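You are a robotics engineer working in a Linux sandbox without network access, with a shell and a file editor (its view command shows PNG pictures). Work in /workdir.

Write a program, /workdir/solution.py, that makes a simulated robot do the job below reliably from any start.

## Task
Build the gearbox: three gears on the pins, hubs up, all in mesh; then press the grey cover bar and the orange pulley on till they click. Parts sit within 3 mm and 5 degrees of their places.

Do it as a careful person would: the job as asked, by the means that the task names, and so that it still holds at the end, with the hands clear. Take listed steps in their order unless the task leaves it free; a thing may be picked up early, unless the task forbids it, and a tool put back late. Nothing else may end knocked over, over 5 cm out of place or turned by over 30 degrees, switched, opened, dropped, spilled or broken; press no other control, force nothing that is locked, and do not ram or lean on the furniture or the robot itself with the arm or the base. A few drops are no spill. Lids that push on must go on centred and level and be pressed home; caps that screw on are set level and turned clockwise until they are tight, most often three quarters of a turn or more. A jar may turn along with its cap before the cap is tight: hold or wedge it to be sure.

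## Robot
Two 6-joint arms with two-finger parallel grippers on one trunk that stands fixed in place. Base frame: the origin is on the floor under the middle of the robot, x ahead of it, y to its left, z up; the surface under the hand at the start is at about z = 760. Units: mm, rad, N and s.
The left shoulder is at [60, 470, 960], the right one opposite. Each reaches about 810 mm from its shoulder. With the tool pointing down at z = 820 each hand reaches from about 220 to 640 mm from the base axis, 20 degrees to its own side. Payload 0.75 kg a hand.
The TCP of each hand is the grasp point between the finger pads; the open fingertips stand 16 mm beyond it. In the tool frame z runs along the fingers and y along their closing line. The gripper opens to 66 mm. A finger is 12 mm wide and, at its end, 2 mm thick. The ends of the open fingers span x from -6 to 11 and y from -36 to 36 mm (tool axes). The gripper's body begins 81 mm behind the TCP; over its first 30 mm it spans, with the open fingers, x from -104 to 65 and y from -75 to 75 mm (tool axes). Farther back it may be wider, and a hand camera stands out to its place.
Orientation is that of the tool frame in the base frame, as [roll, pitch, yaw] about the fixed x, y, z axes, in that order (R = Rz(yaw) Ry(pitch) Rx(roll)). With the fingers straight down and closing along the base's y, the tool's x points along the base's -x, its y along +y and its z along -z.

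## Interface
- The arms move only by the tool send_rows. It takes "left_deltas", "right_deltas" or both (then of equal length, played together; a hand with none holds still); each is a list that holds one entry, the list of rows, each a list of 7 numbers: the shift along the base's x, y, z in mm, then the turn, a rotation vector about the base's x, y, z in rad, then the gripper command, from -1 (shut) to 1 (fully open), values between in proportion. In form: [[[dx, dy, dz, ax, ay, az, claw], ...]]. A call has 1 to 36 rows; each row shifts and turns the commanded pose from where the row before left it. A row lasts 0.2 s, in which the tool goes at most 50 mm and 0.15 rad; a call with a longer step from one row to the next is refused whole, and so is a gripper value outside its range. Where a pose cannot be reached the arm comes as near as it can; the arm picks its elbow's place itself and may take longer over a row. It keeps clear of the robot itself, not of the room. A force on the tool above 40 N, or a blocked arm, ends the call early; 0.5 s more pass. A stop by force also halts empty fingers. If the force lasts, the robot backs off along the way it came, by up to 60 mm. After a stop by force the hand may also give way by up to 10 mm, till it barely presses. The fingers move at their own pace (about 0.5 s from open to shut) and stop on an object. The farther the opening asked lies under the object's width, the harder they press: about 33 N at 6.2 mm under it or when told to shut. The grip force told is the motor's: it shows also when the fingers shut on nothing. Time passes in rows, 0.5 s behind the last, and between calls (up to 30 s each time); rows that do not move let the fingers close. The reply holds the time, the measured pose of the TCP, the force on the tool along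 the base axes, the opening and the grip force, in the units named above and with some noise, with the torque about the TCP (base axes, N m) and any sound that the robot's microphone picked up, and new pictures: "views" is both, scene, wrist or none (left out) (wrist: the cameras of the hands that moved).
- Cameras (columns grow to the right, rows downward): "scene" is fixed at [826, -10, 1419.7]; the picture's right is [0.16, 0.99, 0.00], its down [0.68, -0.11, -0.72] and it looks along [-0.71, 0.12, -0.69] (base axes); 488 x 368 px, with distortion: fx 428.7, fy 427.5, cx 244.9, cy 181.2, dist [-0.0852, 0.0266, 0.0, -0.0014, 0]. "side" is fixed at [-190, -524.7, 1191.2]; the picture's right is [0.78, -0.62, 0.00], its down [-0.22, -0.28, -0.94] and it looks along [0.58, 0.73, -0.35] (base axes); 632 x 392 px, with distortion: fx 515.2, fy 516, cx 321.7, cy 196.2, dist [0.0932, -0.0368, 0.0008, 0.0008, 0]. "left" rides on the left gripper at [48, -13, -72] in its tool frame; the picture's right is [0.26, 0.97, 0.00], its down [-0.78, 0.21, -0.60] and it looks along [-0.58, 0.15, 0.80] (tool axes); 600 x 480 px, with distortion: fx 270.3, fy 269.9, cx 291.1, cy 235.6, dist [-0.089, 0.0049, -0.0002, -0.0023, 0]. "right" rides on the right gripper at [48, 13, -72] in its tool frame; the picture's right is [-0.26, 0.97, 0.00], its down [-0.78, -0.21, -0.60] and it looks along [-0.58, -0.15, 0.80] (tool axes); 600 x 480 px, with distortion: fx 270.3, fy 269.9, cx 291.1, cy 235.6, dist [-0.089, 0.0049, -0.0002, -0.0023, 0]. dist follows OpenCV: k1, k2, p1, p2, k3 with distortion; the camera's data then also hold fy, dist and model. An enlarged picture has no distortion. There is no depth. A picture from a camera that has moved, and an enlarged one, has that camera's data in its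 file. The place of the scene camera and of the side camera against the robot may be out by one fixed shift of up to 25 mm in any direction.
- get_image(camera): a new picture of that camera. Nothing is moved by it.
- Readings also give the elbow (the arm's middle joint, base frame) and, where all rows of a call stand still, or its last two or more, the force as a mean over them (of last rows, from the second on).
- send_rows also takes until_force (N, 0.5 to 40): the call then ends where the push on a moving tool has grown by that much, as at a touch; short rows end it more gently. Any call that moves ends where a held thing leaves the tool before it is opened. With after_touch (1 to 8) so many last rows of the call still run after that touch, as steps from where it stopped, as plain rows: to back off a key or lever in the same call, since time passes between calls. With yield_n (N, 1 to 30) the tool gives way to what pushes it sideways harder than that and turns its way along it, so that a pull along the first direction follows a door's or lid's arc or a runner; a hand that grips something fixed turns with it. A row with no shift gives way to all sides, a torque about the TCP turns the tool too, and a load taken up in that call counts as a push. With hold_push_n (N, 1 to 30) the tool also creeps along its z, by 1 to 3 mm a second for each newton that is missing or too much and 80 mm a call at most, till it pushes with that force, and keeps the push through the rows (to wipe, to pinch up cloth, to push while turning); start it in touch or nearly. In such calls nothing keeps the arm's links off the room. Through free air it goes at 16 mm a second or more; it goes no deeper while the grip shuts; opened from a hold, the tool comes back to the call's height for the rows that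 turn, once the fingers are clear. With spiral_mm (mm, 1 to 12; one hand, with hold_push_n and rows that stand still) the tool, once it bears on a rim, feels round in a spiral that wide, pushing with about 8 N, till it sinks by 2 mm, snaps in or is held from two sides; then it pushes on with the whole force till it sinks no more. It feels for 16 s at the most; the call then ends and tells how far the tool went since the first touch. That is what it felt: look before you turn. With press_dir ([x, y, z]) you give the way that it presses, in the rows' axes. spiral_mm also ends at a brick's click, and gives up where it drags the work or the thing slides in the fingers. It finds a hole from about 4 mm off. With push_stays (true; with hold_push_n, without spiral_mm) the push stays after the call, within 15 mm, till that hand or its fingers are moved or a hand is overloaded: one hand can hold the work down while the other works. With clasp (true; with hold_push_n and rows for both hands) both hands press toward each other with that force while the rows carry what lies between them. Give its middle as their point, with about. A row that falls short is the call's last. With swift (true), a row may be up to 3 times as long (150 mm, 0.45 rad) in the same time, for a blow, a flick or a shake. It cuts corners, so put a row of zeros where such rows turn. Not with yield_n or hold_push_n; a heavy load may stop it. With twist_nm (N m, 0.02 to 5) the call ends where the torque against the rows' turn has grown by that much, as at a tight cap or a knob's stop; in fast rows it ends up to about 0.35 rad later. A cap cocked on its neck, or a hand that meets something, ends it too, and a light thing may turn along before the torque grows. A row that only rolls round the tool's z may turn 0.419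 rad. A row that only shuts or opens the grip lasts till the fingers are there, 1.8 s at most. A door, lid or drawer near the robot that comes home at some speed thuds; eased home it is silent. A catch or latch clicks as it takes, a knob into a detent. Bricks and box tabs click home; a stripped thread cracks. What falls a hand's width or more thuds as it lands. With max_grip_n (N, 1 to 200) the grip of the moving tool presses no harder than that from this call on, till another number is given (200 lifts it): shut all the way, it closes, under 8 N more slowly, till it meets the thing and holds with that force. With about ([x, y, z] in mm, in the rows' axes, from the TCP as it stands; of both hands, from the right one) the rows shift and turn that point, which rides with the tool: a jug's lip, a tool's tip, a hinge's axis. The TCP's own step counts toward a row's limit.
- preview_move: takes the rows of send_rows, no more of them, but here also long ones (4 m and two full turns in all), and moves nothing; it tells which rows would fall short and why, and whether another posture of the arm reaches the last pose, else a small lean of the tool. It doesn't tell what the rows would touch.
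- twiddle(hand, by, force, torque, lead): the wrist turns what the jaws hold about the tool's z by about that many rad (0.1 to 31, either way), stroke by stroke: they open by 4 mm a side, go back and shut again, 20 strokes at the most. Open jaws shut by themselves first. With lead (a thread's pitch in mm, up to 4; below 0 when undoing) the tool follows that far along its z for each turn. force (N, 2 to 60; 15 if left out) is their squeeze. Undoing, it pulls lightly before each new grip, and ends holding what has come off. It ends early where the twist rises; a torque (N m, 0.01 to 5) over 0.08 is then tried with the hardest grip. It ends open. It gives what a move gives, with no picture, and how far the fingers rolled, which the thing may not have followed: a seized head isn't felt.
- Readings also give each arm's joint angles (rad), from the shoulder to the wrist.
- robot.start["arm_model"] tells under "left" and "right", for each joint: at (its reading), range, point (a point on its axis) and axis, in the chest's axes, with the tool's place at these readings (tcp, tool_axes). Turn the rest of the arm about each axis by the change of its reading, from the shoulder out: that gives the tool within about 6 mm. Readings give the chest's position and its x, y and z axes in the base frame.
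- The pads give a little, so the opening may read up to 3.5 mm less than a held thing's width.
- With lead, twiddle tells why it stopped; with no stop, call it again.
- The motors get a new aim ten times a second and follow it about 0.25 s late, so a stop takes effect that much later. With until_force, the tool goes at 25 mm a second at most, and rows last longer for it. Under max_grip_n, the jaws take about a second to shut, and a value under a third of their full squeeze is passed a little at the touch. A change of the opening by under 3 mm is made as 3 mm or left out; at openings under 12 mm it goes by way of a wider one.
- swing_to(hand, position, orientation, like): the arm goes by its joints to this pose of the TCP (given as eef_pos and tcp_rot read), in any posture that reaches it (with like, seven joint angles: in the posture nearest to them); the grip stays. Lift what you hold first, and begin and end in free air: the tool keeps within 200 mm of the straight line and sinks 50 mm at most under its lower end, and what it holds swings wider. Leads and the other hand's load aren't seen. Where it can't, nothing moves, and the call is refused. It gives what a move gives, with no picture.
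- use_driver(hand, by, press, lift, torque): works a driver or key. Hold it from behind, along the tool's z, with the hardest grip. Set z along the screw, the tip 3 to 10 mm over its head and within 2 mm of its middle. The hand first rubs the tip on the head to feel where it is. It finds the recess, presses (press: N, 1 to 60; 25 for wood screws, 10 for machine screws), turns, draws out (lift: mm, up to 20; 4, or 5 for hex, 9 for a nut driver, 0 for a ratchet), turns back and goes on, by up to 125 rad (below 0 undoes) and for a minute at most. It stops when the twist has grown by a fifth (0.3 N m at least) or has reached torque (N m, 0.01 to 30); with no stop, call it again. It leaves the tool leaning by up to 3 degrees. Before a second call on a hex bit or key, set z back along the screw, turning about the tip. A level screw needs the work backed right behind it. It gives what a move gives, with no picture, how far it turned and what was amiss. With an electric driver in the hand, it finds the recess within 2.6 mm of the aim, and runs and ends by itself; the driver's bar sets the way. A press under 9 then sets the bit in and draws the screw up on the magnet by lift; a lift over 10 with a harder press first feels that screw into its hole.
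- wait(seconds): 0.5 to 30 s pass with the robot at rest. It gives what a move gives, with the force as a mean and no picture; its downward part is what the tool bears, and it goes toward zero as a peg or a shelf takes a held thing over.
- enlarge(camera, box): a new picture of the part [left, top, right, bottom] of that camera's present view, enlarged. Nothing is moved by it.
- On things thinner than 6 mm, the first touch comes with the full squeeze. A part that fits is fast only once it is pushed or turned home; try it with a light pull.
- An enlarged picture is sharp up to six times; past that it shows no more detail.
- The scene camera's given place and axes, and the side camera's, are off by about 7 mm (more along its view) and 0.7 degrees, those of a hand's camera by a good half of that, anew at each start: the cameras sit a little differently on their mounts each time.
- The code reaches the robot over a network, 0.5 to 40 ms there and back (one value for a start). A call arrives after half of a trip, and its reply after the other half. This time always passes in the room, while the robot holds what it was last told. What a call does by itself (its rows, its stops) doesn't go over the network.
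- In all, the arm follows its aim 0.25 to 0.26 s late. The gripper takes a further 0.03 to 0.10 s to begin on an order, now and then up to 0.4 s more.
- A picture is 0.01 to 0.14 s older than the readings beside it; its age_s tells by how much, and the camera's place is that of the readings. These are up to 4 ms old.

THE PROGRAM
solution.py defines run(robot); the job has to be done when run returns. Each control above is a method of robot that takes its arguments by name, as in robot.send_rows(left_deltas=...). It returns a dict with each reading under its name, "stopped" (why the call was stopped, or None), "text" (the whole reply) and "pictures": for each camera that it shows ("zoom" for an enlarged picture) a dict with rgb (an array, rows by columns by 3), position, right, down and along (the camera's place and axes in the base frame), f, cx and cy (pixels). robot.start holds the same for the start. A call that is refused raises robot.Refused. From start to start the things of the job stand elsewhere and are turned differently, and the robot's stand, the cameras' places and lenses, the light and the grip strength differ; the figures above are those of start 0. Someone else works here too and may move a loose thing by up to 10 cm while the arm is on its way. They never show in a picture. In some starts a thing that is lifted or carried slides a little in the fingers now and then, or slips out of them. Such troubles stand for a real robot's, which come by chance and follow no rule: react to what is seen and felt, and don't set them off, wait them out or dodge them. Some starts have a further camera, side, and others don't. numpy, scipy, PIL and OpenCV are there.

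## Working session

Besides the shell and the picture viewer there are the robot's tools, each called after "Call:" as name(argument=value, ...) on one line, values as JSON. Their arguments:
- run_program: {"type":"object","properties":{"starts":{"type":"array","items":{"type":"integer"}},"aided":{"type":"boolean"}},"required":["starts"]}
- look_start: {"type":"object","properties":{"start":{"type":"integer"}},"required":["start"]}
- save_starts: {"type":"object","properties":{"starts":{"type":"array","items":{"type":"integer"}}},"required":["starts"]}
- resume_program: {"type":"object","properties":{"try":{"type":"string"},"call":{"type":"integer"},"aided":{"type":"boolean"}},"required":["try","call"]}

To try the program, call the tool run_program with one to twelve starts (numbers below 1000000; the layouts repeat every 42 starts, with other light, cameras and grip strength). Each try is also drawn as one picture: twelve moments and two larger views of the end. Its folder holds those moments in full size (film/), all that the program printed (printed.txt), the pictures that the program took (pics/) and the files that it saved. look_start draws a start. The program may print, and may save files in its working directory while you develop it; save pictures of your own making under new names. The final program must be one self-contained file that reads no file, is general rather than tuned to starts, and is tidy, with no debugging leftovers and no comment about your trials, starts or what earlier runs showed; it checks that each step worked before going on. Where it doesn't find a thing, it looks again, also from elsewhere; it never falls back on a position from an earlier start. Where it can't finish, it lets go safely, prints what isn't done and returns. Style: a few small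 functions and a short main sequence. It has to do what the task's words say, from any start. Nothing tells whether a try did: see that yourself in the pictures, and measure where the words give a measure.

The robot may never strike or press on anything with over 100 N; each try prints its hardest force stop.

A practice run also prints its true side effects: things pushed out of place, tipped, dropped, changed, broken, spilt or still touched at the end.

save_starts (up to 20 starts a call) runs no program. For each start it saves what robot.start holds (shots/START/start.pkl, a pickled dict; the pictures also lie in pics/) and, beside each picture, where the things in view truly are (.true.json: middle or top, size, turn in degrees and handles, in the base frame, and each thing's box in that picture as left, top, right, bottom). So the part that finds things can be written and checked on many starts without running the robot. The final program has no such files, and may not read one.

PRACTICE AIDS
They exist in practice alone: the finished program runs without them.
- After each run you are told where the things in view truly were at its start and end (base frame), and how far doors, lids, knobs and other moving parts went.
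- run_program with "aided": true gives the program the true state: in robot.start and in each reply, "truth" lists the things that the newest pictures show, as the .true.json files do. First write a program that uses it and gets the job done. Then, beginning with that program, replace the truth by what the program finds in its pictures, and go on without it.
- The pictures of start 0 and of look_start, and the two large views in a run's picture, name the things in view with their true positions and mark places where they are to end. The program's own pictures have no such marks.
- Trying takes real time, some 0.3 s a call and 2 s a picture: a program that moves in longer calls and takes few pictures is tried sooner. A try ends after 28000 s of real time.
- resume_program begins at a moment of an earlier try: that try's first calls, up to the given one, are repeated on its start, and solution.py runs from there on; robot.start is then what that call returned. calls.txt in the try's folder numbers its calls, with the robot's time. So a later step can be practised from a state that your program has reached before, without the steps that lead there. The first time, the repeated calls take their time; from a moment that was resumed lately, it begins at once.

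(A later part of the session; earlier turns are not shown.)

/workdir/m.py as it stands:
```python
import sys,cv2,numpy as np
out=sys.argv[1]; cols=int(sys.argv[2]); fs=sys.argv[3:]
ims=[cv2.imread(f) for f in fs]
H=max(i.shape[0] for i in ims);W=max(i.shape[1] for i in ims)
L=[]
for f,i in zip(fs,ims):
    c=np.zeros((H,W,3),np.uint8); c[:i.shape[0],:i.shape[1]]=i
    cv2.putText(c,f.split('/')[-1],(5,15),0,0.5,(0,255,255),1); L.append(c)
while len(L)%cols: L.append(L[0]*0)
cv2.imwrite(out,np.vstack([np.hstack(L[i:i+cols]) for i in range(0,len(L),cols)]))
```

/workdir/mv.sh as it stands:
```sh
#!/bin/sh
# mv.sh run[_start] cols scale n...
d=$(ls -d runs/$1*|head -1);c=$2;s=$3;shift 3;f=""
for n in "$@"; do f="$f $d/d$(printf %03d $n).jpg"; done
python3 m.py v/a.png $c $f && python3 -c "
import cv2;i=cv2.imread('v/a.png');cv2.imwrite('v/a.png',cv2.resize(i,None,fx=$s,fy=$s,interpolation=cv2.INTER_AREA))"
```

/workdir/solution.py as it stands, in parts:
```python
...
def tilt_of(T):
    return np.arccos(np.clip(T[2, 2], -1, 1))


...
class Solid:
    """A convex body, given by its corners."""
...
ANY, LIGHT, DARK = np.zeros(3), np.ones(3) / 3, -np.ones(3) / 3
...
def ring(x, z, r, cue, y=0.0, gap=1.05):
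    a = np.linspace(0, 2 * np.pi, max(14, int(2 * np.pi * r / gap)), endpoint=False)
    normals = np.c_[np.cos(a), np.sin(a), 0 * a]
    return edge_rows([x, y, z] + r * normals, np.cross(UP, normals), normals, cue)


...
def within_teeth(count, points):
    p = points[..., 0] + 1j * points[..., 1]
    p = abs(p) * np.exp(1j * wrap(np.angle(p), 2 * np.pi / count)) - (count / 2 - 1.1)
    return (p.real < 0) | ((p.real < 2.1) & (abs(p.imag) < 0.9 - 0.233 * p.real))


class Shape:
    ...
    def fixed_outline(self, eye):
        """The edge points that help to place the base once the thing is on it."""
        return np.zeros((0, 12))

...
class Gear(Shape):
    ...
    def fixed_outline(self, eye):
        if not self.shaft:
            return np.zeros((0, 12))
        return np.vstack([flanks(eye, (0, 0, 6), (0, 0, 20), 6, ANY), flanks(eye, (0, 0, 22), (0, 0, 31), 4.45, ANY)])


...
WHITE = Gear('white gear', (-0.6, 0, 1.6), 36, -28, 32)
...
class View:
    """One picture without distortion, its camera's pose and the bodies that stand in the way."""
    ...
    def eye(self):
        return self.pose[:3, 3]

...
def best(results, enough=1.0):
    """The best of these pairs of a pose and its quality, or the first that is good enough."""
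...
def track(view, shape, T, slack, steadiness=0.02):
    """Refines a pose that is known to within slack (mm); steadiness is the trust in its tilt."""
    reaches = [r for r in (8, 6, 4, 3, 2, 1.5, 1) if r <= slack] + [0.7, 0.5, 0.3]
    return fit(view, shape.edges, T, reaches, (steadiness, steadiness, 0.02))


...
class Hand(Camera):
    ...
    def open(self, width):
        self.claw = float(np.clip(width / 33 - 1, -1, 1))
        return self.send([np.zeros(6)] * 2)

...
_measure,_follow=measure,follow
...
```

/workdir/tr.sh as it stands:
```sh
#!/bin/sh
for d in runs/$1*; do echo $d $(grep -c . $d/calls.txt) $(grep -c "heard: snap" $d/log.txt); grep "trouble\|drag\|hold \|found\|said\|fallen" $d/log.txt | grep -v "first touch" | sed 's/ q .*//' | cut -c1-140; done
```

Call:
run_program(starts=[2053,2046,2024,2039,2026,2037,2032,2012], aided=true)

```text
start 2053: the program ran to its end; ended at 574 s after 311 calls; force stops 0; side effects: none; picture: runs/062_start2053/film.png
truly, at the start (base frame, mm): gearbox base middle [457.0, -99.0, 794.0], turned 89.0 degrees; white gear middle [548.0, -113.0, 768.0], turned 99.0 degrees; red gear middle [459.0, 212.0, 768.0], turned -125.0 degrees; blue gear middle [459.0, 89.0, 776.0], turned 58.0 degrees; cover bar middle [371.0, -47.0, 764.0], turned -94.0 degrees; pulley middle [438.0, -225.0, 766.0], turned 86.0 degrees; green practice board middle [595.0, -35.0, 774.0], turned -90.0 degrees; steel board holder middle [595.0, -35.0, 767.0], turned -90.0 degrees; soldering iron middle [661.0, -155.0, 799.0], turned -90.0 degrees; soldering iron rest middle [660.0, -140.0, 783.0], turned -90.0 degrees; second bay contact spring middle [677.0, -4.0, 791.0], slid to -0.0 (shut 0.0, open 2.0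); first bay contact spring middle [676.0, 30.0, 791.0], slid to -0.0 (shut 0.0, open 2.0)
truly, at the end (base frame, mm): gearbox base middle [457.0, -99.0, 794.0], turned 89.0 degrees; white gear middle [456.0, -127.0, 800.0], turned 73.0 degrees; red gear middle [457.0, -98.0, 807.0], turned -178.0 degrees; blue gear middle [458.0, -65.0, 822.0], turned 14.0 degrees; cover bar middle [457.0, -99.0, 821.0], turned 89.0 degrees; pulley middle [458.0, -65.0, 832.0], turned 42.0 degrees; empty white reel middle [535.0, -595.0, 772.0], turned -70.0 degrees
truly, parts that move: second bay contact spring slides from 0 (shut) to 2 (open) mm: -0 at the start, -0 to -0 on the way, -0 at the end; first bay contact spring slides from 0 (shut) to 2 (open) mm: -0 at the start, -0 to -0 on the way, -0 at the end; motor switch slides from 0 (shut) to 12 (open) mm: 0 at the start, 0 to 0 on the way, 0 at the end; servo dial turns from 0 (shut) to 180 (open) degrees: 0 at the start, 0 to 0 on the way, 0 at the end; board power switch slides from 0 (shut) to 12 (open) mm: 0 at the start, 0 to 0 on the way, 0 at the end; tester contact spring slides from 0 (shut) to 2 (open) mm: -0 at the start, -0 to -0 on the way, -0 at the end; test button slides from 0 (shut) to 2 (open) mm: -0 at the start, -0 to -0 on the way, -0 at the end; kitchen scale tare button slides from 0 (shut) to 2 (open) mm: -0 at the start, -0 to -0 on the way, -0 at the end
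c252 #118 heard: snap
c307 #141 heard: snap

start 2046: the program ran to its end; ended at 676 s after 371 calls; force stops 0; side effects: none; picture: runs/062_start2046/film.png
truly, at the start (base frame, mm): gearbox base middle [476.0, 89.0, 794.0], turned 86.0 degrees; white gear middle [355.0, -138.0, 768.0], turned 117.0 degrees; red gear middle [516.0, -147.0, 768.0], turned 6.0 degrees; blue gear middle [390.0, 292.0, 776.0], turned -13.0 degrees; cover bar middle [357.0, 134.0, 764.0], turned 98.0 degrees; pulley middle [340.0, -52.0, 766.0], turned 158.0 degrees; tester contact spring middle [621.0, 282.0, 785.0], slid to -0.0 (shut 0.0, open 2.0); test button middle [626.0, 238.0, 780.0], slid to -0.0 (shut 0.0, open 2.0); green practice board middle [595.0, 65.0, 774.0], turned -90.0 degrees; steel board holder middle [595.0, 65.0, 767.0], turned -90.0 degrees; yellow battery tester middle [645.0, 255.0, 774.0], turned -94.0 degrees; first bay contact spring middle [676.0, 130.0, 791.0], slid to -0.0 (shut 0.0, open 2.0); soldering iron middle [661.0, -56.0, 799.0], turned -90.0 degrees; second bay contact spring middle [677.0, 96.0, 791.0], slid to -0.0 (shut 0.0, open 2.0); soldering iron rest middle [660.0, -40.0, 783.0], turned -90.0 degrees; yellow bell button middle [652.0, 423.0, 779.0], slid to -0.0 (shut 0.0, open 2.0)
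truly, at the end (base frame, mm): gearbox base middle [476.0, 89.0, 794.0], turned 86.0 degrees; white gear middle [474.0, 61.0, 800.0], turned 124.0 degrees; red gear middle [476.0, 90.0, 807.0], turned 9.0 degrees; blue gear middle [479.0, 123.0, 822.0], turned -28.0 degrees; cover bar middle [476.0, 89.0, 821.0], turned 86.0 degrees; pulley middle [479.0, 123.0, 832.0], turned 180.0 degrees; tester contact spring middle [621.0, 282.0, 785.0], slid to -0.0 (shut 0.0, open 2.0); test button middle [626.0, 238.0, 780.0], slid to -0.0 (shut 0.0, open 2.0); yellow bell button middle [652.0, 423.0, 779.0], slid to -0.0 (shut 0.0, open 2.0); servo dial middle [653.0, 469.0, 790.0], turned to 0.0 degrees (shut 0.0, open 180.0)
truly, parts that move: tester contact spring slides from 0 (shut) to 2 (open) mm: -0 at the start, -0 to -0 on the way, -0 at the end; test button slides from 0 (shut) to 2 (open) mm: -0 at the start, -0 to -0 on the way, -0 at the end; first bay contact spring slides from 0 (shut) to 2 (open) mm: -0 at the start, -0 to -0 on the way, -0 at the end; second bay contact spring slides from 0 (shut) to 2 (open) mm: -0 at the start, -0 to -0 on the way, -0 at the end; yellow bell button slides from 0 (shut) to 2 (open) mm: -0 at the start, -0 to -0 on the way, -0 at the end; kitchen scale tare button slides from 0 (shut) to 2 (open) mm: -0 at the start, -0 to -0 on the way, -0 at the end; top desk drawer slides from 0 (shut) to 360 (open) mm: 0 at the start, 0 to 0 on the way, 0 at the end; servo dial turns from 0 (shut) to 180 (open) degrees: 0 at the start, 0 to 0 on the way, 0 at the end
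c51 #17 the white gear is not where it was
c63 #24 the white gear is not where it was
c307 #146 heard: snap
c367 #171 heard: snap

start 2024: the program ran to its end; ended at 591 s after 319 calls; force stops 0; side effects: none; picture: runs/062_start2024/film.png
truly, at the start (base frame, mm): gearbox base middle [402.0, 73.0, 794.0], turned -180.0 degrees; white gear middle [318.0, -177.0, 768.0], turned 144.0 degrees; red gear middle [460.0, -182.0, 768.0], turned -40.0 degrees; blue gear middle [339.0, 187.0, 776.0], turned 63.0 degrees; cover bar middle [259.0, 40.0, 764.0], turned 70.0 degrees; pulley middle [413.0, -103.0, 766.0], turned 176.0 degrees; green practice board middle [495.0, -35.0, 774.0], turned -90.0 degrees; steel board holder middle [495.0, -35.0, 767.0], turned -90.0 degrees; soldering iron middle [561.0, -156.0, 799.0], turned -90.0 degrees; soldering iron rest middle [560.0, -140.0, 783.0], turned -90.0 degrees; test button middle [526.0, 138.0, 780.0], slid to -0.0 (shut 0.0, open 2.0); yellow battery tester middle [545.0, 155.0, 774.0], turned -94.0 degrees; white battery charger middle [620.0, 15.0, 777.0], turned -88.0 degrees; yellow bell button middle [552.0, 323.0, 779.0], slid to -0.0 (shut 0.0, open 2.0); servo dial middle [553.0, 369.0, 790.0], turned to 0.0 degrees (shut 0.0, open 180.0); spray head middle [745.0, -95.0, 883.0], slid to -0.0 (shut 0.0, open 5.0)
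truly, at the end (base frame, mm): gearbox base middle [402.0, 73.0, 794.0], turned -180.0 degrees; white gear middle [430.0, 73.0, 800.0], turned 99.0 degrees; red gear middle [401.0, 73.0, 807.0], turned -39.0 degrees; blue gear middle [368.0, 73.0, 822.0], turned 60.0 degrees; cover bar middle [402.0, 73.0, 821.0], turned -180.0 degrees; pulley middle [368.0, 73.0, 832.0], turned 165.0 degrees; empty white reel middle [435.0, -595.0, 772.0], turned -70.0 degrees; kitchen scale tare button middle [524.0, -525.0, 779.0], slid to -0.0 (shut 0.0, open 2.0); soldering iron middle [561.0, -156.0, 799.0], turned -90.0 degrees; kitchen scale middle [610.0, -470.0, 769.0], turned -90.0 degrees; top desk drawer middle [385.0, -519.0, 618.0], slid to 0.0 (shut 0.0, open 360.0); soldering iron rest middle [560.0, -140.0, 783.0], turned -90.0 degrees; mug middle [530.0, -670.0, 807.0], turned -120.0 degrees
truly, parts that move: test button slides from 0 (shut) to 2 (open) mm: -0 at the start, -0 to -0 on the way, -0 at the end; yellow bell button slides from 0 (shut) to 2 (open) mm: -0 at the start, -0 to -0 on the way, -0 at the end; servo dial turns from 0 (shut) to 180 (open) degrees: 0 at the start, 0 to 0 on the way, 0 at the end; spray head slides from 0 (shut) to 5 (open) mm: -0 at the start, -0 to -0 on the way, -0 at the end; motor switch slides from 0 (shut) to 12 (open) mm: 0 at the start, 0 to 0 on the way, 0 at the end; board power switch slides from 0 (shut) to 12 (open) mm: 0 at the start, 0 to 0 on the way, 0 at the end; kitchen scale tare button slides from 0 (shut) to 2 (open) mm: -0 at the start, -0 to -0 on the way, -0 at the end; top desk drawer slides from 0 (shut) to 360 (open) mm: 0 at the start, 0 to 0 on the way, 0 at the end
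c93 #42 the red gear is not where it was
c256 #126 heard: snap
c316 #150 heard: snap

start 2039: the program ran to its end; ended at 514 s after 297 calls; force stops 0; side effects: none; picture: runs/062_start2039/film.png
truly, at the start (base frame, mm): gearbox base middle [475.0, -32.0, 794.0], turned -94.0 degrees; white gear middle [553.0, -194.0, 768.0], turned 157.0 degrees; red gear middle [497.0, 179.0, 768.0], turned 96.0 degrees; blue gear middle [360.0, 106.0, 776.0], turned -109.0 degrees; cover bar middle [344.0, -32.0, 764.0], turned -86.0 degrees; pulley middle [457.0, -200.0, 766.0], turned 126.0 degrees; empty white reel middle [535.0, -595.0, 772.0], turned -70.0 degrees; mug middle [630.0, -670.0, 807.0], turned -120.0 degrees; test button middle [626.0, 138.0, 780.0], slid to -0.0 (shut 0.0, open 2.0); kitchen scale tare button middle [624.0, -525.0, 779.0], slid to -0.0 (shut 0.0, open 2.0); yellow battery tester middle [645.0, 155.0, 774.0], turned -94.0 degrees; lid middle [770.0, -680.0, 970.0], turned -70.0 degrees; green practice board middle [595.0, -35.0, 774.0], turned -90.0 degrees
truly, at the end (base frame, mm): gearbox base middle [476.0, -32.0, 794.0], turned -95.0 degrees; white gear middle [478.0, -4.0, 800.0], turned -162.0 degrees; red gear middle [475.0, -33.0, 807.0], turned 56.0 degrees; blue gear middle [473.0, -66.0, 822.0], turned -128.0 degrees; cover bar middle [476.0, -32.0, 821.0], turned -95.0 degrees; pulley middle [473.0, -66.0, 832.0], turned 140.0 degrees; empty white reel middle [535.0, -595.0, 772.0], turned -70.0 degrees; kitchen scale tare button middle [624.0, -525.0, 779.0], slid to -0.0 (shut 0.0, open 2.0); motor switch middle [643.0, 419.0, 782.0], slid to 0.0 (shut 0.0, open 12.0); servo dial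 middle [653.0, 369.0, 790.0], turned to 0.0 degrees (shut 0.0, open 180.0); board power switch middle [641.0, 457.0, 782.0], slid to 0.0 (shut 0.0, open 12.0)
truly, parts that move: test button slides from 0 (shut) to 2 (open) mm: -0 at the start, -0 to -0 on the way, -0 at the end; kitchen scale tare button slides from 0 (shut) to 2 (open) mm: -0 at the start, -0 to -0 on the way, -0 at the end; servo dial turns from 0 (shut) to 180 (open) degrees: 0 at the start, 0 to 0 on the way, 0 at the end; motor switch slides from 0 (shut) to 12 (open) mm: 0 at the start, 0 to 0 on the way, 0 at the end; board power switch slides from 0 (shut) to 12 (open) mm: 0 at the start, 0 to 0 on the way, 0 at the end; soldering switch slides from 0 (shut) to 12 (open) mm: 0 at the start, 0 to 0 on the way, 0 at the end; spray head slides from 0 (shut) to 5 (open) mm: -0 at the start, -0 to -0 on the way, -0 at the end; second bay contact spring slides from 0 (shut) to 2 (open) mm: -0 at the start, -0 to -0 on the way, -0 at the end
c228 #113 heard: snap
c292 #139 heard: snap

start 2026: the program ran to its end; ended at 722 s after 371 calls; force stops 0; side effects: none; picture: runs/062_start2026/film.png
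truly, at the start (base frame, mm): gearbox base middle [481.0, -90.0, 794.0], turned -88.0 degrees; white gear middle [324.0, -41.0, 768.0], turned 80.0 degrees; red gear middle [470.0, 206.0, 768.0], turned 8.0 degrees; blue gear middle [430.0, 334.0, 776.0], turned -132.0 degrees; cover bar middle [382.0, 89.0, 764.0], turned -93.0 degrees; pulley middle [467.0, 110.0, 766.0], turned -153.0 degrees; green practice board middle [545.0, 115.0, 774.0], turned -90.0 degrees; steel board holder middle [545.0, 115.0, 767.0], turned -90.0 degrees; test button middle [576.0, 288.0, 780.0], slid to -0.0 (shut 0.0, open 2.0); tester contact spring middle [571.0, 332.0, 785.0], slid to -0.0 (shut 0.0, open 2.0); yellow battery tester middle [595.0, 305.0, 774.0], turned -94.0 degrees; soldering iron middle [611.0, -6.0, 799.0], turned -90.0 degrees; soldering iron rest middle [610.0, 10.0, 783.0], turned -90.0 degrees; white battery charger middle [670.0, 165.0, 777.0], turned -88.0 degrees; kitchen scale tare button middle [574.0, -375.0, 779.0], slid to -0.0 (shut 0.0, open 2.0); yellow bell button middle [602.0, 473.0, 779.0], slid to -0.0 (shut 0.0, open 2.0)
truly, at the end (base frame, mm): gearbox base middle [481.0, -90.0, 794.0], turned -88.0 degrees; white gear middle [480.0, -62.0, 800.0], turned 94.0 degrees; red gear middle [481.0, -91.0, 807.0], turned -71.0 degrees; blue gear middle [483.0, -123.0, 822.0], turned 155.0 degrees; cover bar middle [481.0, -90.0, 821.0], turned -88.0 degrees; pulley middle [483.0, -123.0, 832.0], turned 137.0 degrees; empty white reel middle [485.0, -445.0, 772.0], turned -70.0 degrees; tester contact spring middle [571.0, 332.0, 785.0], slid to -0.0 (shut 0.0, open 2.0); test button middle [576.0, 288.0, 780.0], slid to -0.0 (shut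 0.0, open 2.0); mug middle [580.0, -520.0, 807.0], turned -120.0 degrees; yellow battery tester middle [595.0, 305.0, 774.0], turned -94.0 degrees; yellow bell button middle [602.0, 473.0, 779.0], slid to -0.0 (shut 0.0, open 2.0); servo dial middle [603.0, 519.0, 790.0], turned to 0.0 degrees (shut 0.0, open 180.0); kitchen scale tare button middle [574.0, -375.0, 779.0], slid to -0.0 (shut 0.0, open 2.0); green practice board middle [545.0, 115.0, 774.0], turned -90.0 degrees; steel board holder middle [545.0, 115.0, 767.0], turned -90.0 degrees
truly, parts that move: test button slides from 0 (shut) to 2 (open) mm: -0 at the start, -0 to -0 on the way, -0 at the end; tester contact spring slides from 0 (shut) to 2 (open) mm: -0 at the start, -0 to -0 on the way, -0 at the end; kitchen scale tare button slides from 0 (shut) to 2 (open) mm: -0 at the start, -0 to -0 on the way, -0 at the end; yellow bell button slides from 0 (shut) to 2 (open) mm: -0 at the start, -0 to -0 on the way, -0 at the end; servo dial turns from 0 (shut) to 180 (open) degrees: 0 at the start, 0 to 0 on the way, 0 at the end; top desk drawer slides from 0 (shut) to 360 (open) mm: 0 at the start, 0 to 0 on the way, 0 at the end; soldering switch slides from 0 (shut) to 12 (open) mm: 0 at the start, 0 to 0 on the way, 0 at the end; spray head slides from 0 (shut) to 5 (open) mm: -0 at the start, -0 to -0 on the way, -0 at the end
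c282 #131 heard: snap
c367 #163 heard: snap

start 2037: the program ran to its end; ended at 669 s after 341 calls; force stops 0; side effects: none; picture: runs/062_start2037/film.png
truly, at the start (base frame, mm): gearbox base middle [464.0, -15.0, 794.0], turned -86.0 degrees; white gear middle [459.0, -232.0, 768.0], turned 163.0 degrees; red gear middle [454.0, 209.0, 768.0], turned -52.0 degrees; blue gear middle [368.0, 129.0, 776.0], turned 107.0 degrees; cover bar middle [364.0, -125.0, 764.0], turned -70.0 degrees; pulley middle [552.0, -164.0, 766.0], turned -22.0 degrees; green practice board middle [595.0, -35.0, 774.0], turned -90.0 degrees; tester contact spring middle [621.0, 182.0, 785.0], slid to -0.0 (shut 0.0, open 2.0); steel board holder middle [595.0, -35.0, 767.0], turned -90.0 degrees; test button middle [626.0, 138.0, 780.0], slid to -0.0 (shut 0.0, open 2.0); yellow battery tester middle [645.0, 155.0, 774.0], turned -94.0 degrees; soldering iron middle [661.0, -155.0, 799.0], turned -90.0 degrees; soldering iron rest middle [660.0, -140.0, 783.0], turned -90.0 degrees; first bay contact spring middle [676.0, 30.0, 791.0], slid to -0.0 (shut 0.0, open 2.0); yellow bell button middle [652.0, 323.0, 779.0], slid to -0.0 (shut 0.0, open 2.0)
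truly, at the end (base frame, mm): gearbox base middle [455.0, -25.0, 794.0], turned -90.0 degrees; white gear middle [455.0, 3.0, 800.0], turned 120.0 degrees; red gear middle [455.0, -26.0, 807.0], turned -102.0 degrees; blue gear middle [456.0, -59.0, 822.0], turned 76.0 degrees; cover bar middle [455.0, -25.0, 821.0], turned -90.0 degrees; pulley middle [456.0, -59.0, 832.0], turned -6.0 degrees; empty white reel middle [535.0, -595.0, 772.0], turned -70.0 degrees; motor switch middle [643.0, 419.0, 782.0], slid to 0.0 (shut 0.0, open 12.0); servo dial middle [652.0, 370.0, 790.0], turned to 0.0 degrees (shut 0.0, open 180.0); kitchen scale tare button middle [624.0, -525.0, 779.0], slid to -0.0 (shut 0.0, open 2.0)
truly, parts that move: tester contact spring slides from 0 (shut) to 2 (open) mm: -0 at the start, -0 to -0 on the way, -0 at the end; test button slides from 0 (shut) to 2 (open) mm: -0 at the start, -0 to -0 on the way, -0 at the end; first bay contact spring slides from 0 (shut) to 2 (open) mm: -0 at the start, -0 to -0 on the way, -0 at the end; yellow bell button slides from 0 (shut) to 2 (open) mm: -0 at the start, -0 to -0 on the way, -0 at the end; servo dial turns from 0 (shut) to 180 (open) degrees: 0 at the start, 0 to 0 on the way, 0 at the end; motor switch slides from 0 (shut) to 12 (open) mm: 0 at the start, 0 to 0 on the way, 0 at the end; kitchen scale tare button slides from 0 (shut) to 2 (open) mm: -0 at the start, -0 to -0 on the way, -0 at the end; top desk drawer slides from 0 (shut) to 360 (open) mm: 0 at the start, 0 to 0 on the way, 0 at the end
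c227 #121 the cover bar does not find its pins
c272 #145 heard: snap
c336 #171 heard: snap

start 2032: the program ran to its end; ended at 528 s after 288 calls; force stops 0; side effects: none; picture: runs/062_start2032/film.png
truly, at the start (base frame, mm): gearbox base middle [389.0, -7.0, 794.0], turned -95.0 degrees; white gear middle [478.0, -94.0, 768.0], turned 23.0 degrees; red gear middle [474.0, 96.0, 768.0], turned -3.0 degrees; blue gear middle [404.0, 177.0, 776.0], turned 70.0 degrees; cover bar middle [313.0, 51.0, 764.0], turned -91.0 degrees; pulley middle [378.0, -189.0, 766.0], turned -138.0 degrees; test button middle [576.0, 188.0, 780.0], slid to -0.0 (shut 0.0, open 2.0); yellow battery tester middle [595.0, 205.0, 774.0], turned -94.0 degrees; green practice board middle [545.0, 15.0, 774.0], turned -90.0 degrees; yellow bell button middle [602.0, 373.0, 779.0], slid to -0.0 (shut 0.0, open 2.0); steel board holder middle [545.0, 15.0, 767.0], turned -90.0 degrees; soldering iron middle [611.0, -105.0, 799.0], turned -90.0 degrees; servo dial middle [602.0, 420.0, 790.0], turned to 0.0 degrees (shut 0.0, open 180.0); soldering iron rest middle [610.0, -90.0, 783.0], turned -90.0 degrees; yellow propeller middle [700.0, 320.0, 806.0], turned to -0.0 degrees (shut 0.0, open 360.0); experiment board middle [650.0, 410.0, 780.0], turned -87.0 degrees
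truly, at the end (base frame, mm): gearbox base middle [389.0, -7.0, 794.0], turned -95.0 degrees; white gear middle [391.0, 20.0, 800.0], turned 5.0 degrees; red gear middle [389.0, -8.0, 807.0], turned 16.0 degrees; blue gear middle [387.0, -41.0, 822.0], turned 26.0 degrees; cover bar middle [389.0, -7.0, 821.0], turned -95.0 degrees; pulley middle [387.0, -41.0, 832.0], turned -126.0 degrees; empty white reel middle [485.0, -545.0, 772.0], turned -70.0 degrees; servo dial middle [602.0, 420.0, 790.0], turned to 0.0 degrees (shut 0.0, open 180.0); yellow bell button middle [602.0, 373.0, 779.0], slid to -0.0 (shut 0.0, open 2.0); top desk drawer middle [435.0, -469.0, 618.0], slid to 0.0 (shut 0.0, open 360.0); board power switch middle [591.0, 507.0, 782.0], slid to 0.0 (shut 0.0, open 12.0); test button middle [576.0, 188.0, 780.0], slid to -0.0 (shut 0.0, open 2.0); yellow battery tester middle [595.0, 205.0, 774.0], turned -94.0 degrees; mug middle [580.0, -620.0, 807.0], turned -120.0 degrees
truly, parts that move: test button slides from 0 (shut) to 2 (open) mm: -0 at the start, -0 to -0 on the way, -0 at the end; yellow bell button slides from 0 (shut) to 2 (open) mm: -0 at the start, -0 to -0 on the way, -0 at the end; servo dial turns from 0 (shut) to 180 (open) degrees: 0 at the start, 0 to 0 on the way, 0 at the end; yellow propeller turns from 0 (shut) to 360 (open) degrees: -0 at the start, -0 to -0 on the way, -0 at the end; board power switch slides from 0 (shut) to 12 (open) mm: 0 at the start, 0 to 0 on the way, 0 at the end; kitchen scale tare button slides from 0 (shut) to 2 (open) mm: -0 at the start, -0 to -0 on the way, -0 at the end; top desk drawer slides from 0 (shut) to 360 (open) mm: 0 at the start, 0 to 0 on the way, 0 at the end; spray head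 slides from 0 (shut) to 5 (open) mm: -0 at the start, -0 to -0 on the way, -0 at the end
c225 #112 heard: snap
c284 #136 heard: snap

start 2012: the program ran to its end; ended at 510 s after 283 calls; force stops 0; side effects: none; picture: runs/062_start2012/film.png
truly, at the start (base frame, mm): gearbox base middle [334.0, -37.0, 794.0], turned -86.0 degrees; white gear middle [423.0, -4.0, 768.0], turned -177.0 degrees; red gear middle [414.0, 94.0, 768.0], turned -22.0 degrees; blue gear middle [375.0, 215.0, 776.0], turned -129.0 degrees; cover bar middle [243.0, 29.0, 764.0], turned -88.0 degrees; pulley middle [436.0, -153.0, 766.0], turned 110.0 degrees; test button middle [526.0, 138.0, 780.0], slid to -0.0 (shut 0.0, open 2.0); yellow battery tester middle [545.0, 155.0, 774.0], turned -94.0 degrees; green practice board middle [495.0, -35.0, 774.0], turned -90.0 degrees; steel board holder middle [495.0, -35.0, 767.0], turned -90.0 degrees; yellow bell button middle [552.0, 323.0, 779.0], slid to -0.0 (shut 0.0, open 2.0); soldering iron middle [561.0, -156.0, 799.0], turned -90.0 degrees; servo dial middle [553.0, 369.0, 790.0], turned to 0.0 degrees (shut 0.0, open 180.0); soldering iron rest middle [560.0, -140.0, 783.0], turned -90.0 degrees; yellow propeller middle [650.0, 270.0, 806.0], turned to -0.0 degrees (shut 0.0, open 360.0); motor switch middle [543.0, 419.0, 782.0], slid to 0.0 (shut 0.0, open 12.0)
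truly, at the end (base frame, mm): gearbox base middle [334.0, -37.0, 794.0], turned -86.0 degrees; white gear middle [332.0, -9.0, 800.0], turned -160.0 degrees; red gear middle [334.0, -37.0, 807.0], turned -38.0 degrees; blue gear middle [337.0, -70.0, 822.0], turned 153.0 degrees; cover bar middle [334.0, -37.0, 821.0], turned -86.0 degrees; pulley middle [337.0, -70.0, 832.0], turned 126.0 degrees; empty white reel middle [435.0, -595.0, 772.0], turned -70.0 degrees; kitchen scale tare button middle [524.0, -525.0, 779.0], slid to -0.0 (shut 0.0, open 2.0); board power switch middle [541.0, 457.0, 782.0], slid to 0.0 (shut 0.0, open 12.0); motor switch middle [543.0, 419.0, 782.0], slid to 0.0 (shut 0.0, open 12.0); soldering iron middle [561.0, -156.0, 799.0], turned -90.0 degrees; servo dial middle [553.0, 369.0, 790.0], turned to 0.0 degrees (shut 0.0, open 180.0); kitchen scale middle [610.0, -470.0, 769.0], turned -90.0 degrees; top desk drawer middle [385.0, -519.0, 618.0], slid to 0.0 (shut 0.0, open 360.0); soldering iron rest middle [560.0, -140.0, 783.0], turned -90.0 degrees
truly, parts that move: test button slides from 0 (shut) to 2 (open) mm: -0 at the start, -0 to -0 on the way, -0 at the end; yellow bell button slides from 0 (shut) to 2 (open) mm: -0 at the start, -0 to -0 on the way, -0 at the end; servo dial turns from 0 (shut) to 180 (open) degrees: 0 at the start, 0 to 0 on the way, 0 at the end; yellow propeller turns from 0 (shut) to 360 (open) degrees: -0 at the start, -0 to -0 on the way, -0 at the end; motor switch slides from 0 (shut) to 12 (open) mm: 0 at the start, 0 to 0 on the way, 0 at the end; board power switch slides from 0 (shut) to 12 (open) mm: 0 at the start, 0 to 0 on the way, 0 at the end; top desk drawer slides from 0 (shut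) to 360 (open) mm: 0 at the start, 0 to 0 on the way, 0 at the end; spray head slides from 0 (shut) to 5 (open) mm: -0 at the start, -0 to -0 on the way, -0 at the end
c225 #110 heard: snap
c279 #133 heard: snap
```

```bash
cd /workdir; ./tr.sh 059; for d in runs/059*; do echo $d $(grep survey $d/log.txt | grep -c None); done
```

```text
runs/059*
runs/059* 0grep: runs/059*/calls.txt: No such file or directory
grep: runs/059*/log.txt: No such file or directory
grep: runs/059*/log.txt: No such file or directory
grep: runs/059*/log.txt: No such file or directory
```

```bash
cd /workdir && ./tr.sh 062; for d in runs/062*; do echo $d $(grep survey $d/log.txt | grep -c None); done; awk '{c=substr($1,2)+0} c>=185 && c<=275' runs/062_start2037/log.txt | cut -c1-190; awk '{c=substr($1,2)+0} c>=20 && c<=80' runs/062_start2046/log.txt | cut -c1-190
```

```text
runs/062_start2012 283 2
runs/062_start2024 319 2
c93 #42 trouble: the red gear is not where it was
runs/062_start2026 371 2
runs/062_start2032 288 2
runs/062_start2037 341 2
c227 #121 trouble: the cover bar does not find its pins
runs/062_start2039 297 2
runs/062_start2046 371 2
c51 #17 trouble: the white gear is not where it was
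c63 #24 trouble: the white gear is not where it was
runs/062_start2053 311 2
runs/062_start2012 0
runs/062_start2024 0
runs/062_start2026 0
runs/062_start2032 0
runs/062_start2037 0
runs/062_start2039 0
runs/062_start2046 0
runs/062_start2053 0
c194 #94 watch rel [ 1.8 -2.7 41.6] [ 0.6 -0.1] yaw -0.4 F [-8.  -7.4 -0.2] true [ 2.6 -3.  41.5] 0 q 0.94 0.76 0.75 0.94 0.90 0.74
c197 #97 watch rel [ 3.3 -0.4 32.9] [ 0.  -0.5] yaw -0.0 F [1.  1.6 2. ] true [ 3.5 -0.9 32.5] 0 q 0.94 0.89 0.72
c197 #97 settle 8 [-3.8 -2.6 -2.9] [1.  1.6 2. ] q 
c200 #100 watch rel [ 1.3  0.5 29.2] [ 0.2 -0.4] yaw -0.0 F [0.7 1.3 2.5] true [ 1.4 -0.1 28.5] 0 q 0.92 0.91 0.74
c200 #100 settle 0 [-1.4 -0.5 -0.1] [0.7 1.3 2.5] q 
c203 #103 watch rel [ 1.2  0.  28.5] [-0.2  0.2] yaw 0.3 F [0.8 0.8 2.3] true [ 2.1 -0.8 28.5] 1 q 0.92 0.89 0.69
c203 #103 settle 0 [-0.8 -0.9  0.4] [0.8 0.8 2.3] q 
c206 #106 watch rel [ 9.1 -0.  17.9] [-5.9 -0.5] yaw 2.9 F [0.1 0.2 9.3] true [10.6  0.  17.5] 6 q 0.93 0.88 0.67
c210 #109 watch rel [-4.7 -0.6 19. ] [-5.8 -1. ] yaw -0.4 F [-4.3 -2.8  9.9] true [-3.6 -0.5 18.5] 6 q 0.88 0.86 0.82
c214 #112 watch rel [-2.3 -0.3 10.6] [ 0.3 -0.2] yaw -0.1 F [0.6 1.4 5.1] true [-1.4  0.1 10.5] 0 q 0.82 0.80 0.84
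c218 #115 watch rel [ 1.8  2.2 10.9] [ 0.1 -0.3] yaw 1.0 F [-0.4 -0.9  5.4] true [ 2.3  2.  10.5] 0 q 0.83 0.85 0.81
c222 #118 watch rel [-1.8  0.2 10.1] [ 0.3 -0.5] yaw 0.3 F [0.3 1.1 4.2] true [-1.4  0.1  9.5] 0 q 0.89 0.82 0.82
c226 #121 watch rel [ 1.8  0.1 10.6] [-0.1 -0.4] yaw 1.2 F [-1.2 -0.8  3.9] true [ 2.2  0.6 10.5] 0 q 0.82 0.84 0.82
c227 #121 trouble: the cover bar does not find its pins q 
c232 #123 survey [460.05 -29.36 760.  ] [  0.     0.   -89.38] [ 560. -168.  765.] q 0.88 0.92
c241 #128 watch rel [-4.2 -3.7 39.9] [-0.4  0.3] yaw 0.2 F [ 5.   2.6 -1.8] true [-3.9 -4.7 39.5] 1 q 0.70 0.66 0.91 0.79 0.65
c244 #131 watch rel [-2.3 -1.1 37.8] [ 0.  -0.4] yaw 0.1 F [0.1 1.7 2.5] true [-2.3 -2.  37.5] 0 q 0.89 0.89 0.66
c244 #131 settle 8 [-4.4  0.9 -8.5] [0.1 1.7 2.5] q 
c247 #134 watch rel [ 0.3  0.3 26.5] [0.2 0.3] yaw -0.0 F [-0.1  0.1  2.9] true [ 0.   0.  25.5] 0 q 0.90 0.85 0.63
c247 #134 settle 0 [ 1.  -0.   1.8] [-0.1  0.1  2.9] q 
c250 #137 watch rel [0.1 0.4 8. ] [-0.5 -0.3] yaw 0.2 F [-1.2 -0.7  5.4] true [0.  0.  7.5] 1 q 0.86 0.85 0.79
c253 #140 watch rel [0.3 0.2 1.7] [-0.4 -0.3] yaw -0.0 F [0.  0.  4.3] true [0.  0.  1.5] 0 q 0.79 0.86 0.78
c260 #142 placed cover bar [ 0.02  0.01 -0.03] [0.46 0.05 0.05] q 0.83 0.83
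c266 #144 settle 10 [-3.2 -0.5 -7.9] [0.3 0.8 2.7] q 0.82 0.85
c268 #145 settle 0 [-0.2 -0.   0.4] [ 0.4 -0.1  2.1] q 0.82
c270 #145 press 12 [-3.7 -2.8 14.1] [ 1.23  1.5  -6.24] q 
c271 #145 press 20 [-5.1 -5.4 19.1] [ 2.3   2.63 -6.18] q 
c272 #145 heard heard: snap q 
c272 #145 press 26 [-2.8 -3.2 25.6] [ 1.93  2.42 -7.31] q 
c30 #8 survey [473.13  96.68 760.  ] [ 0.    0.   85.51] [ 350. -139.  766.] [ 510. -144.  761.] [389. 307. 756.] [354. 134. 764.] [335. -51. 763.] q 0.76 0.78 0.78 0.83 0.89 0.67 0.97 0.94
c30 #8 plan white gear left 0.5 0.0 29 q 
c38 #11 settle 28.0 [ -9.1   2.5 -24.2] [-0.4  1.2  2.8] q 0.16 0.90 0.92
c40 #12 settle 6.4 [-2.5  0.7 -7. ] [ 1.1 -0.7  2.9] q 0.88
c42 #13 settle 0 [3.2 0.9 0. ] [-3.   8.9  3.2] q 0.83
c44 #14 settle 0 [0.8 0.6 0.3] [0.1 2.2 2.3] q 0.87
c51 #17 trouble: the white gear is not where it was q 0.77 0.75 0.00
c58 #22 survey [473.1   96.58 760.  ] [ 0.    0.   85.52] [ 510. -144.  761.] [389. 306. 756.] [354. 137. 763.] [335. -52. 764.] q 0.78 0.90 0.69 0.97 0.94
c63 #24 trouble: the white gear is not where it was q 0.72 0.00
c63 #24 lay 0.0 0.5 4.7 q 
c66 #24 down [386.41  -2.72 761.05] [-0.67 -0.53  8.42] [-3.4  5.3  9. ] q 
c78 #30 survey [473.09  95.75 760.  ] [ 0.   0.  85.5] [379.  -7. 768.] [ 510. -144.  761.] [389. 306. 756.] [354. 136. 763.] [335. -52. 764.] q 0.79 0.82 0.89 0.71 0.98 0.94
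c78 #30 plan white gear left 0.3 0.0 29 q 
```

```bash
cd /workdir && ./mv.sh 062_start2046 3 0.85 15 16 17 23 24 14
```

```text
(no output)
```

View /workdir/v/a.png

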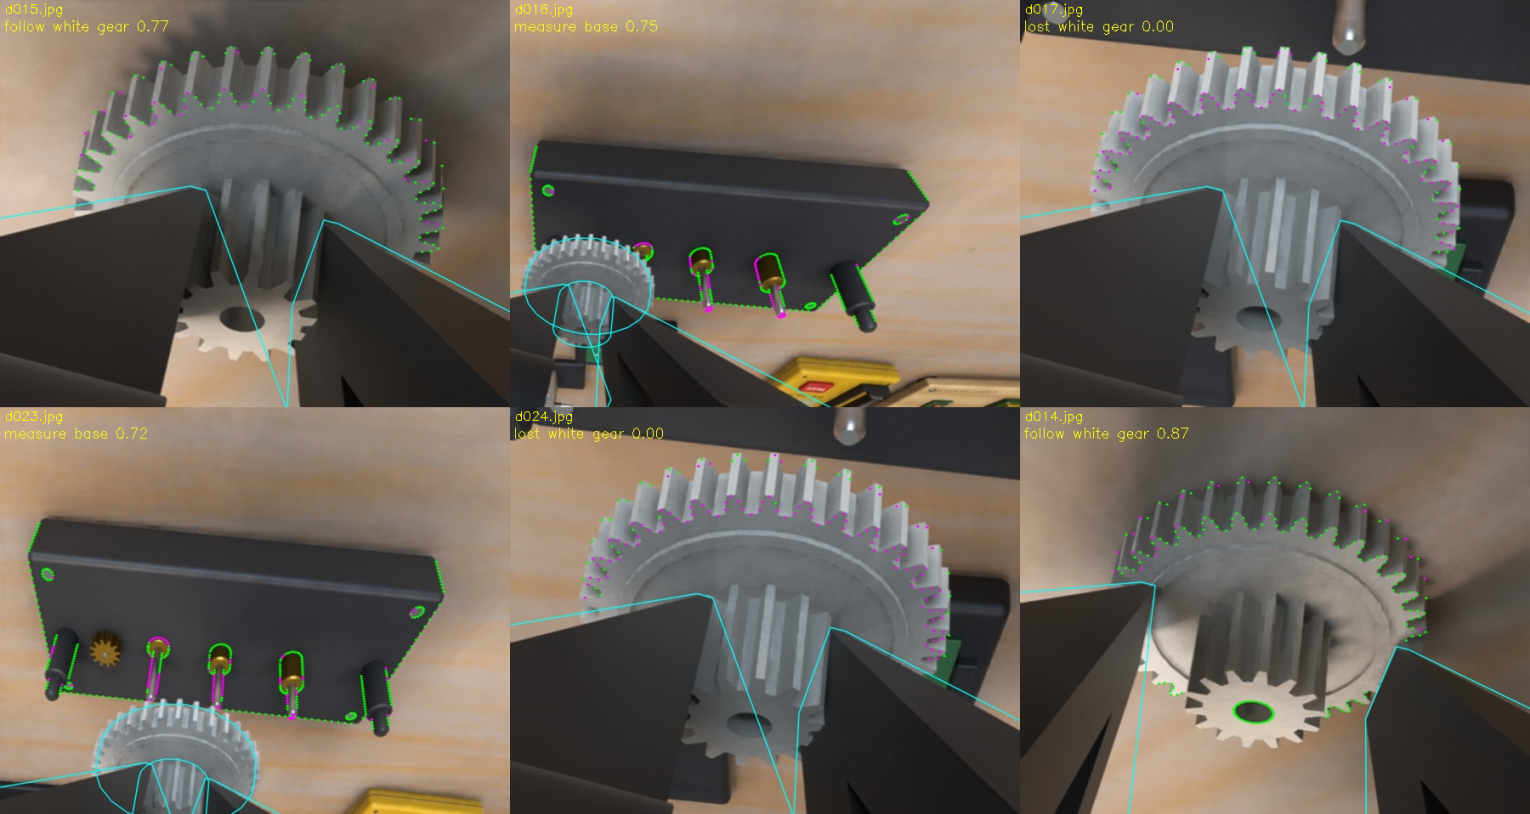

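```bash
cd /workdir && cat dev/dbg.py | head -30; cat > dev/w1.py <<'E'
import sys,glob,pickle,cv2,numpy as np
sys.path.insert(0,'/workdir')
from solution import *
import solution as S
def load(f):
    k=pickle.load(open(f,'rb'))
    v=View.__new__(View);v.f,v.c,v.pose=k['f'],k['c'],k['pose'];rgb=cv2.imdecode(k['jpg'],1);v.image=cv2.GaussianBlur(rgb.astype(np.float32),(0,0),.7);v.size=np.array(rgb.shape[1::-1])
    v.blockers=[(B,[Solid(c) for c in C]) for B,C in k['blockers']];return v,k
old=Gear.outline
def new(self,eye):
    beside = self.rims[:, :3] + 0.25 * self.rims[:, 6:9]
    sight = (eye - beside) / (eye - beside)[:, 2:]
    passing = beside + sight * (np.linspace(0, 5, 11)[:, None, None] - beside[:, 2:])
    inner=within_teeth(self.teeth, passing).any(0)
    face=self.rims[inner&(self.rims[:, 2] == 5 * (eye[2] > 0)) & self.shaded]*np.r_[[1]*9,0,0,0]
    top = ring(0, 33, 3.5, ANY) if self.shaft else ring(0, 16, 2.25, DARK, gap=0.35)
    return np.vstack([self.rims[~inner],face, top, ring(0, 0, 2.25, DARK, gap=0.35), self.fixed_outline(eye)])
def fol(v,T):
    r=track(v,WHITE,T,1.5)
    if r[1]<.68:r=best([r,S._measure(v,WHITE,T)])
    return r
if __name__=='__main__':
  R=[]
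  for f in sorted(glob.glob('runs/05[56]_*/k0[0-4]*.pkl')+glob.glob('runs/062_*/k0[0-4]*.pkl')):
    k=pickle.load(open(f,'rb'))
    if k['name']!='white gear':continue
    v,k=load(f);o=[]
    for fn in(old,new):
        Gear.outline=fn;o.append(fol(v,k['T0']) if k['kind']!='measure' else S._measure(v,WHITE,k['T0']))
    d=inv(o[0][0])@o[1][0]
    R.append((f[5:],k['kind'],o[0][1],o[1][1],norm(d[:2,3]),d[2,3],np.degrees(tilt_of(d))))
  pickle.dump(R,open('v/w1.pkl','wb'))
  for kind in('follow','measure','lost'):
    a=np.array([r[2:] for r in R if r[1]==kind]);print(kind,len(a));print(np.percentile(abs(a),[0,2,10,50,90,98,100],axis=0).round(2))
  for r in R:
    if r[1]=='lost' or (max(r[2:4])>.45 and (r[4]>.5 or r[6]>1.5 or min(r[2:4])<.55)):print(r[0],r[1],np.round(r[2:],2))
E
time python3 dev/w1.py
```

```text
import json,pickle,glob,time,sys
exec(open('/workdir/src/a_geo.py').read());exec(open('/workdir/src/b_shapes.py').read());exec(open('/workdir/src/c_vision.py').read())
np.set_printoptions(suppress=True,linewidth=200,precision=2)
BASE=Base();NAMES={'gearbox base':BASE,'white gear':WHITE,'red gear':RED,'blue gear':BLUE,'cover bar':BAR,'pulley':PULLEY}
def loadpic(f):
    c=json.load(open(f.replace('.png','.json')));c['rgb']=cv2.imread(f)[:,:,::-1];return c
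def truth(s):
    T={}
    for f in glob.glob(f'/workdir/shots/{s}/pics/*.true.json'):
        for t in json.load(open(f))['things']:
            if t['name'] in NAMES:T[NAMES[t['name']]]=flat(*t['centre'][:2],760,np.radians(t['yaw']))
    return T
def draw(view,items,sc=1.5,text=''):
    im=cv2.resize(view.image[:,:,::-1].clip(0,255).astype(np.uint8),None,fx=sc,fy=sc,interpolation=cv2.INTER_CUBIC)
    def P(p):return tuple(int(x) for x in ((np.clip(p,-3000,3000)+.5)*sc-.5)*16)
    for T,sol in view.blockers:
        for s in sol:cv2.polylines(im,[cv2.convexHull(np.array([P(p) for p in view.pixels(apply(T,s.corners))]))],True,(255,255,0),1,cv2.LINE_AA,4)
    for sh,T in items:
        eye=apply(inv(T),view.eye);E=sh.edges(eye);E=E[view.shows(apply(T,E[:,:3]))]
        if len(E)==0:continue
        pl,w=match(view,T,E,.3);W=apply(T,E[:,:3]);ok=(np.abs((pl*(W-view.eye)).sum(1))<.12+.7*view.grain(T[:3,3]))&(w>.3)
        for p,o in zip(view.pixels(W),ok):cv2.circle(im,P(p),14,(0,255,0) if o else (255,0,255),-1,cv2.LINE_AA,4)
    cv2.putText(im,text,(4,16),0,.55,(0,255,255),1)
    return im
def sheet(ims,cols,f='/workdir/v/a.png'):
    H=max(i.shape[0] for i in ims);W=max(i.shape[1] for i in ims);L=[np.pad(i,((0,H-i.shape[0]),(0,W-i.shape[1]),(0,0))) for i in ims]
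    while len(L)%cols:L.append(L[0]*0)
    cv2.imwrite(f,np.vstack([np.hstack(L[i:i+cols]) for i in range(0,len(L),cols)]))
def loadk(f):
    k=pickle.load(open(f,'rb'));v=View.__new__(View);rgb=cv2.imdecode(k['jpg'],1)
follow 312
[[0.46 0.58 0.   0.   0.  ]
 [0.52 0.65 0.   0.   0.  ]
 [0.64 0.73 0.   0.   0.  ]
 [0.78 0.83 0.01 0.01 0.02]
 [0.93 0.93 0.04 0.1  0.33]
 [0.96 0.96 0.07 0.27 1.08]
 [0.98 0.98 0.12 0.54 2.11]]
measure 69
[[ 0.07  0.07  0.    0.    0.  ]
 [ 0.07  0.08  0.    0.    0.  ]
 [ 0.12  0.13  0.    0.    0.  ]
 [ 0.86  0.86  0.09  0.13  0.01]
 [ 0.93  0.92  1.01  1.34  0.43]
 [ 0.94  0.94 13.84 14.86  3.75]
 [ 0.96  0.95 18.86 22.95  6.68]]
lost 2
[[0.4  0.83 0.02 0.   0.33]
 [0.4  0.83 0.02 0.   0.33]
 [0.4  0.84 0.02 0.   0.34]
 [0.42 0.84 0.02 0.01 0.36]
 [0.44 0.84 0.03 0.01 0.39]
 [0.44 0.84 0.03 0.01 0.39]
 [0.45 0.84 0.03 0.01 0.39]]
055_start11/k004.pkl measure [ 0.81  0.81  0.79 -0.81  0.03]
055_start11/k017.pkl follow [ 0.64  0.75  0.05 -0.54  1.85]
055_start29/k017.pkl follow [ 0.51  0.82  0.05 -0.05  0.23]
055_start29/k019.pkl follow [ 0.52  0.81  0.06 -0.06  0.23]
055_start29/k021.pkl follow [ 0.49  0.81  0.02 -0.04  0.34]
055_start29/k023.pkl follow [ 0.51  0.79  0.04 -0.06  0.32]
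055_start29/k025.pkl follow [ 0.51  0.73  0.03 -0.01  0.36]
055_start32/k005.pkl measure [ 0.82  0.83  0.93 -0.7   0.04]
062_start2032/k004.pkl measure [ 0.82  0.82  0.56 -0.47  0.02]
062_start2037/k018.pkl follow [ 0.53  0.8   0.06 -0.06  0.19]
062_start2037/k022.pkl follow [ 0.53  0.82  0.06 -0.06  0.24]
062_start2037/k026.pkl follow [ 0.46  0.65  0.02 -0.03  0.39]
062_start2037/k028.pkl follow [ 0.5   0.64  0.01 -0.03  0.25]
062_start2046/k017.pkl lost [0.45 0.83 0.03 0.   0.39]
062_start2046/k024.pkl lost [ 0.4   0.84  0.02 -0.01  0.33]
062_start2053/k004.pkl measure [ 0.76  0.77  1.9  -1.28  0.07]
062_start2053/k024.pkl follow [ 0.61  0.7   0.04 -0.33  1.62]
062_start2053/k026.pkl follow [ 0.56  0.65  0.12 -0.39  2.11]
real	0m58.072s
user	0m56.794s
sys	0m0.511s
```

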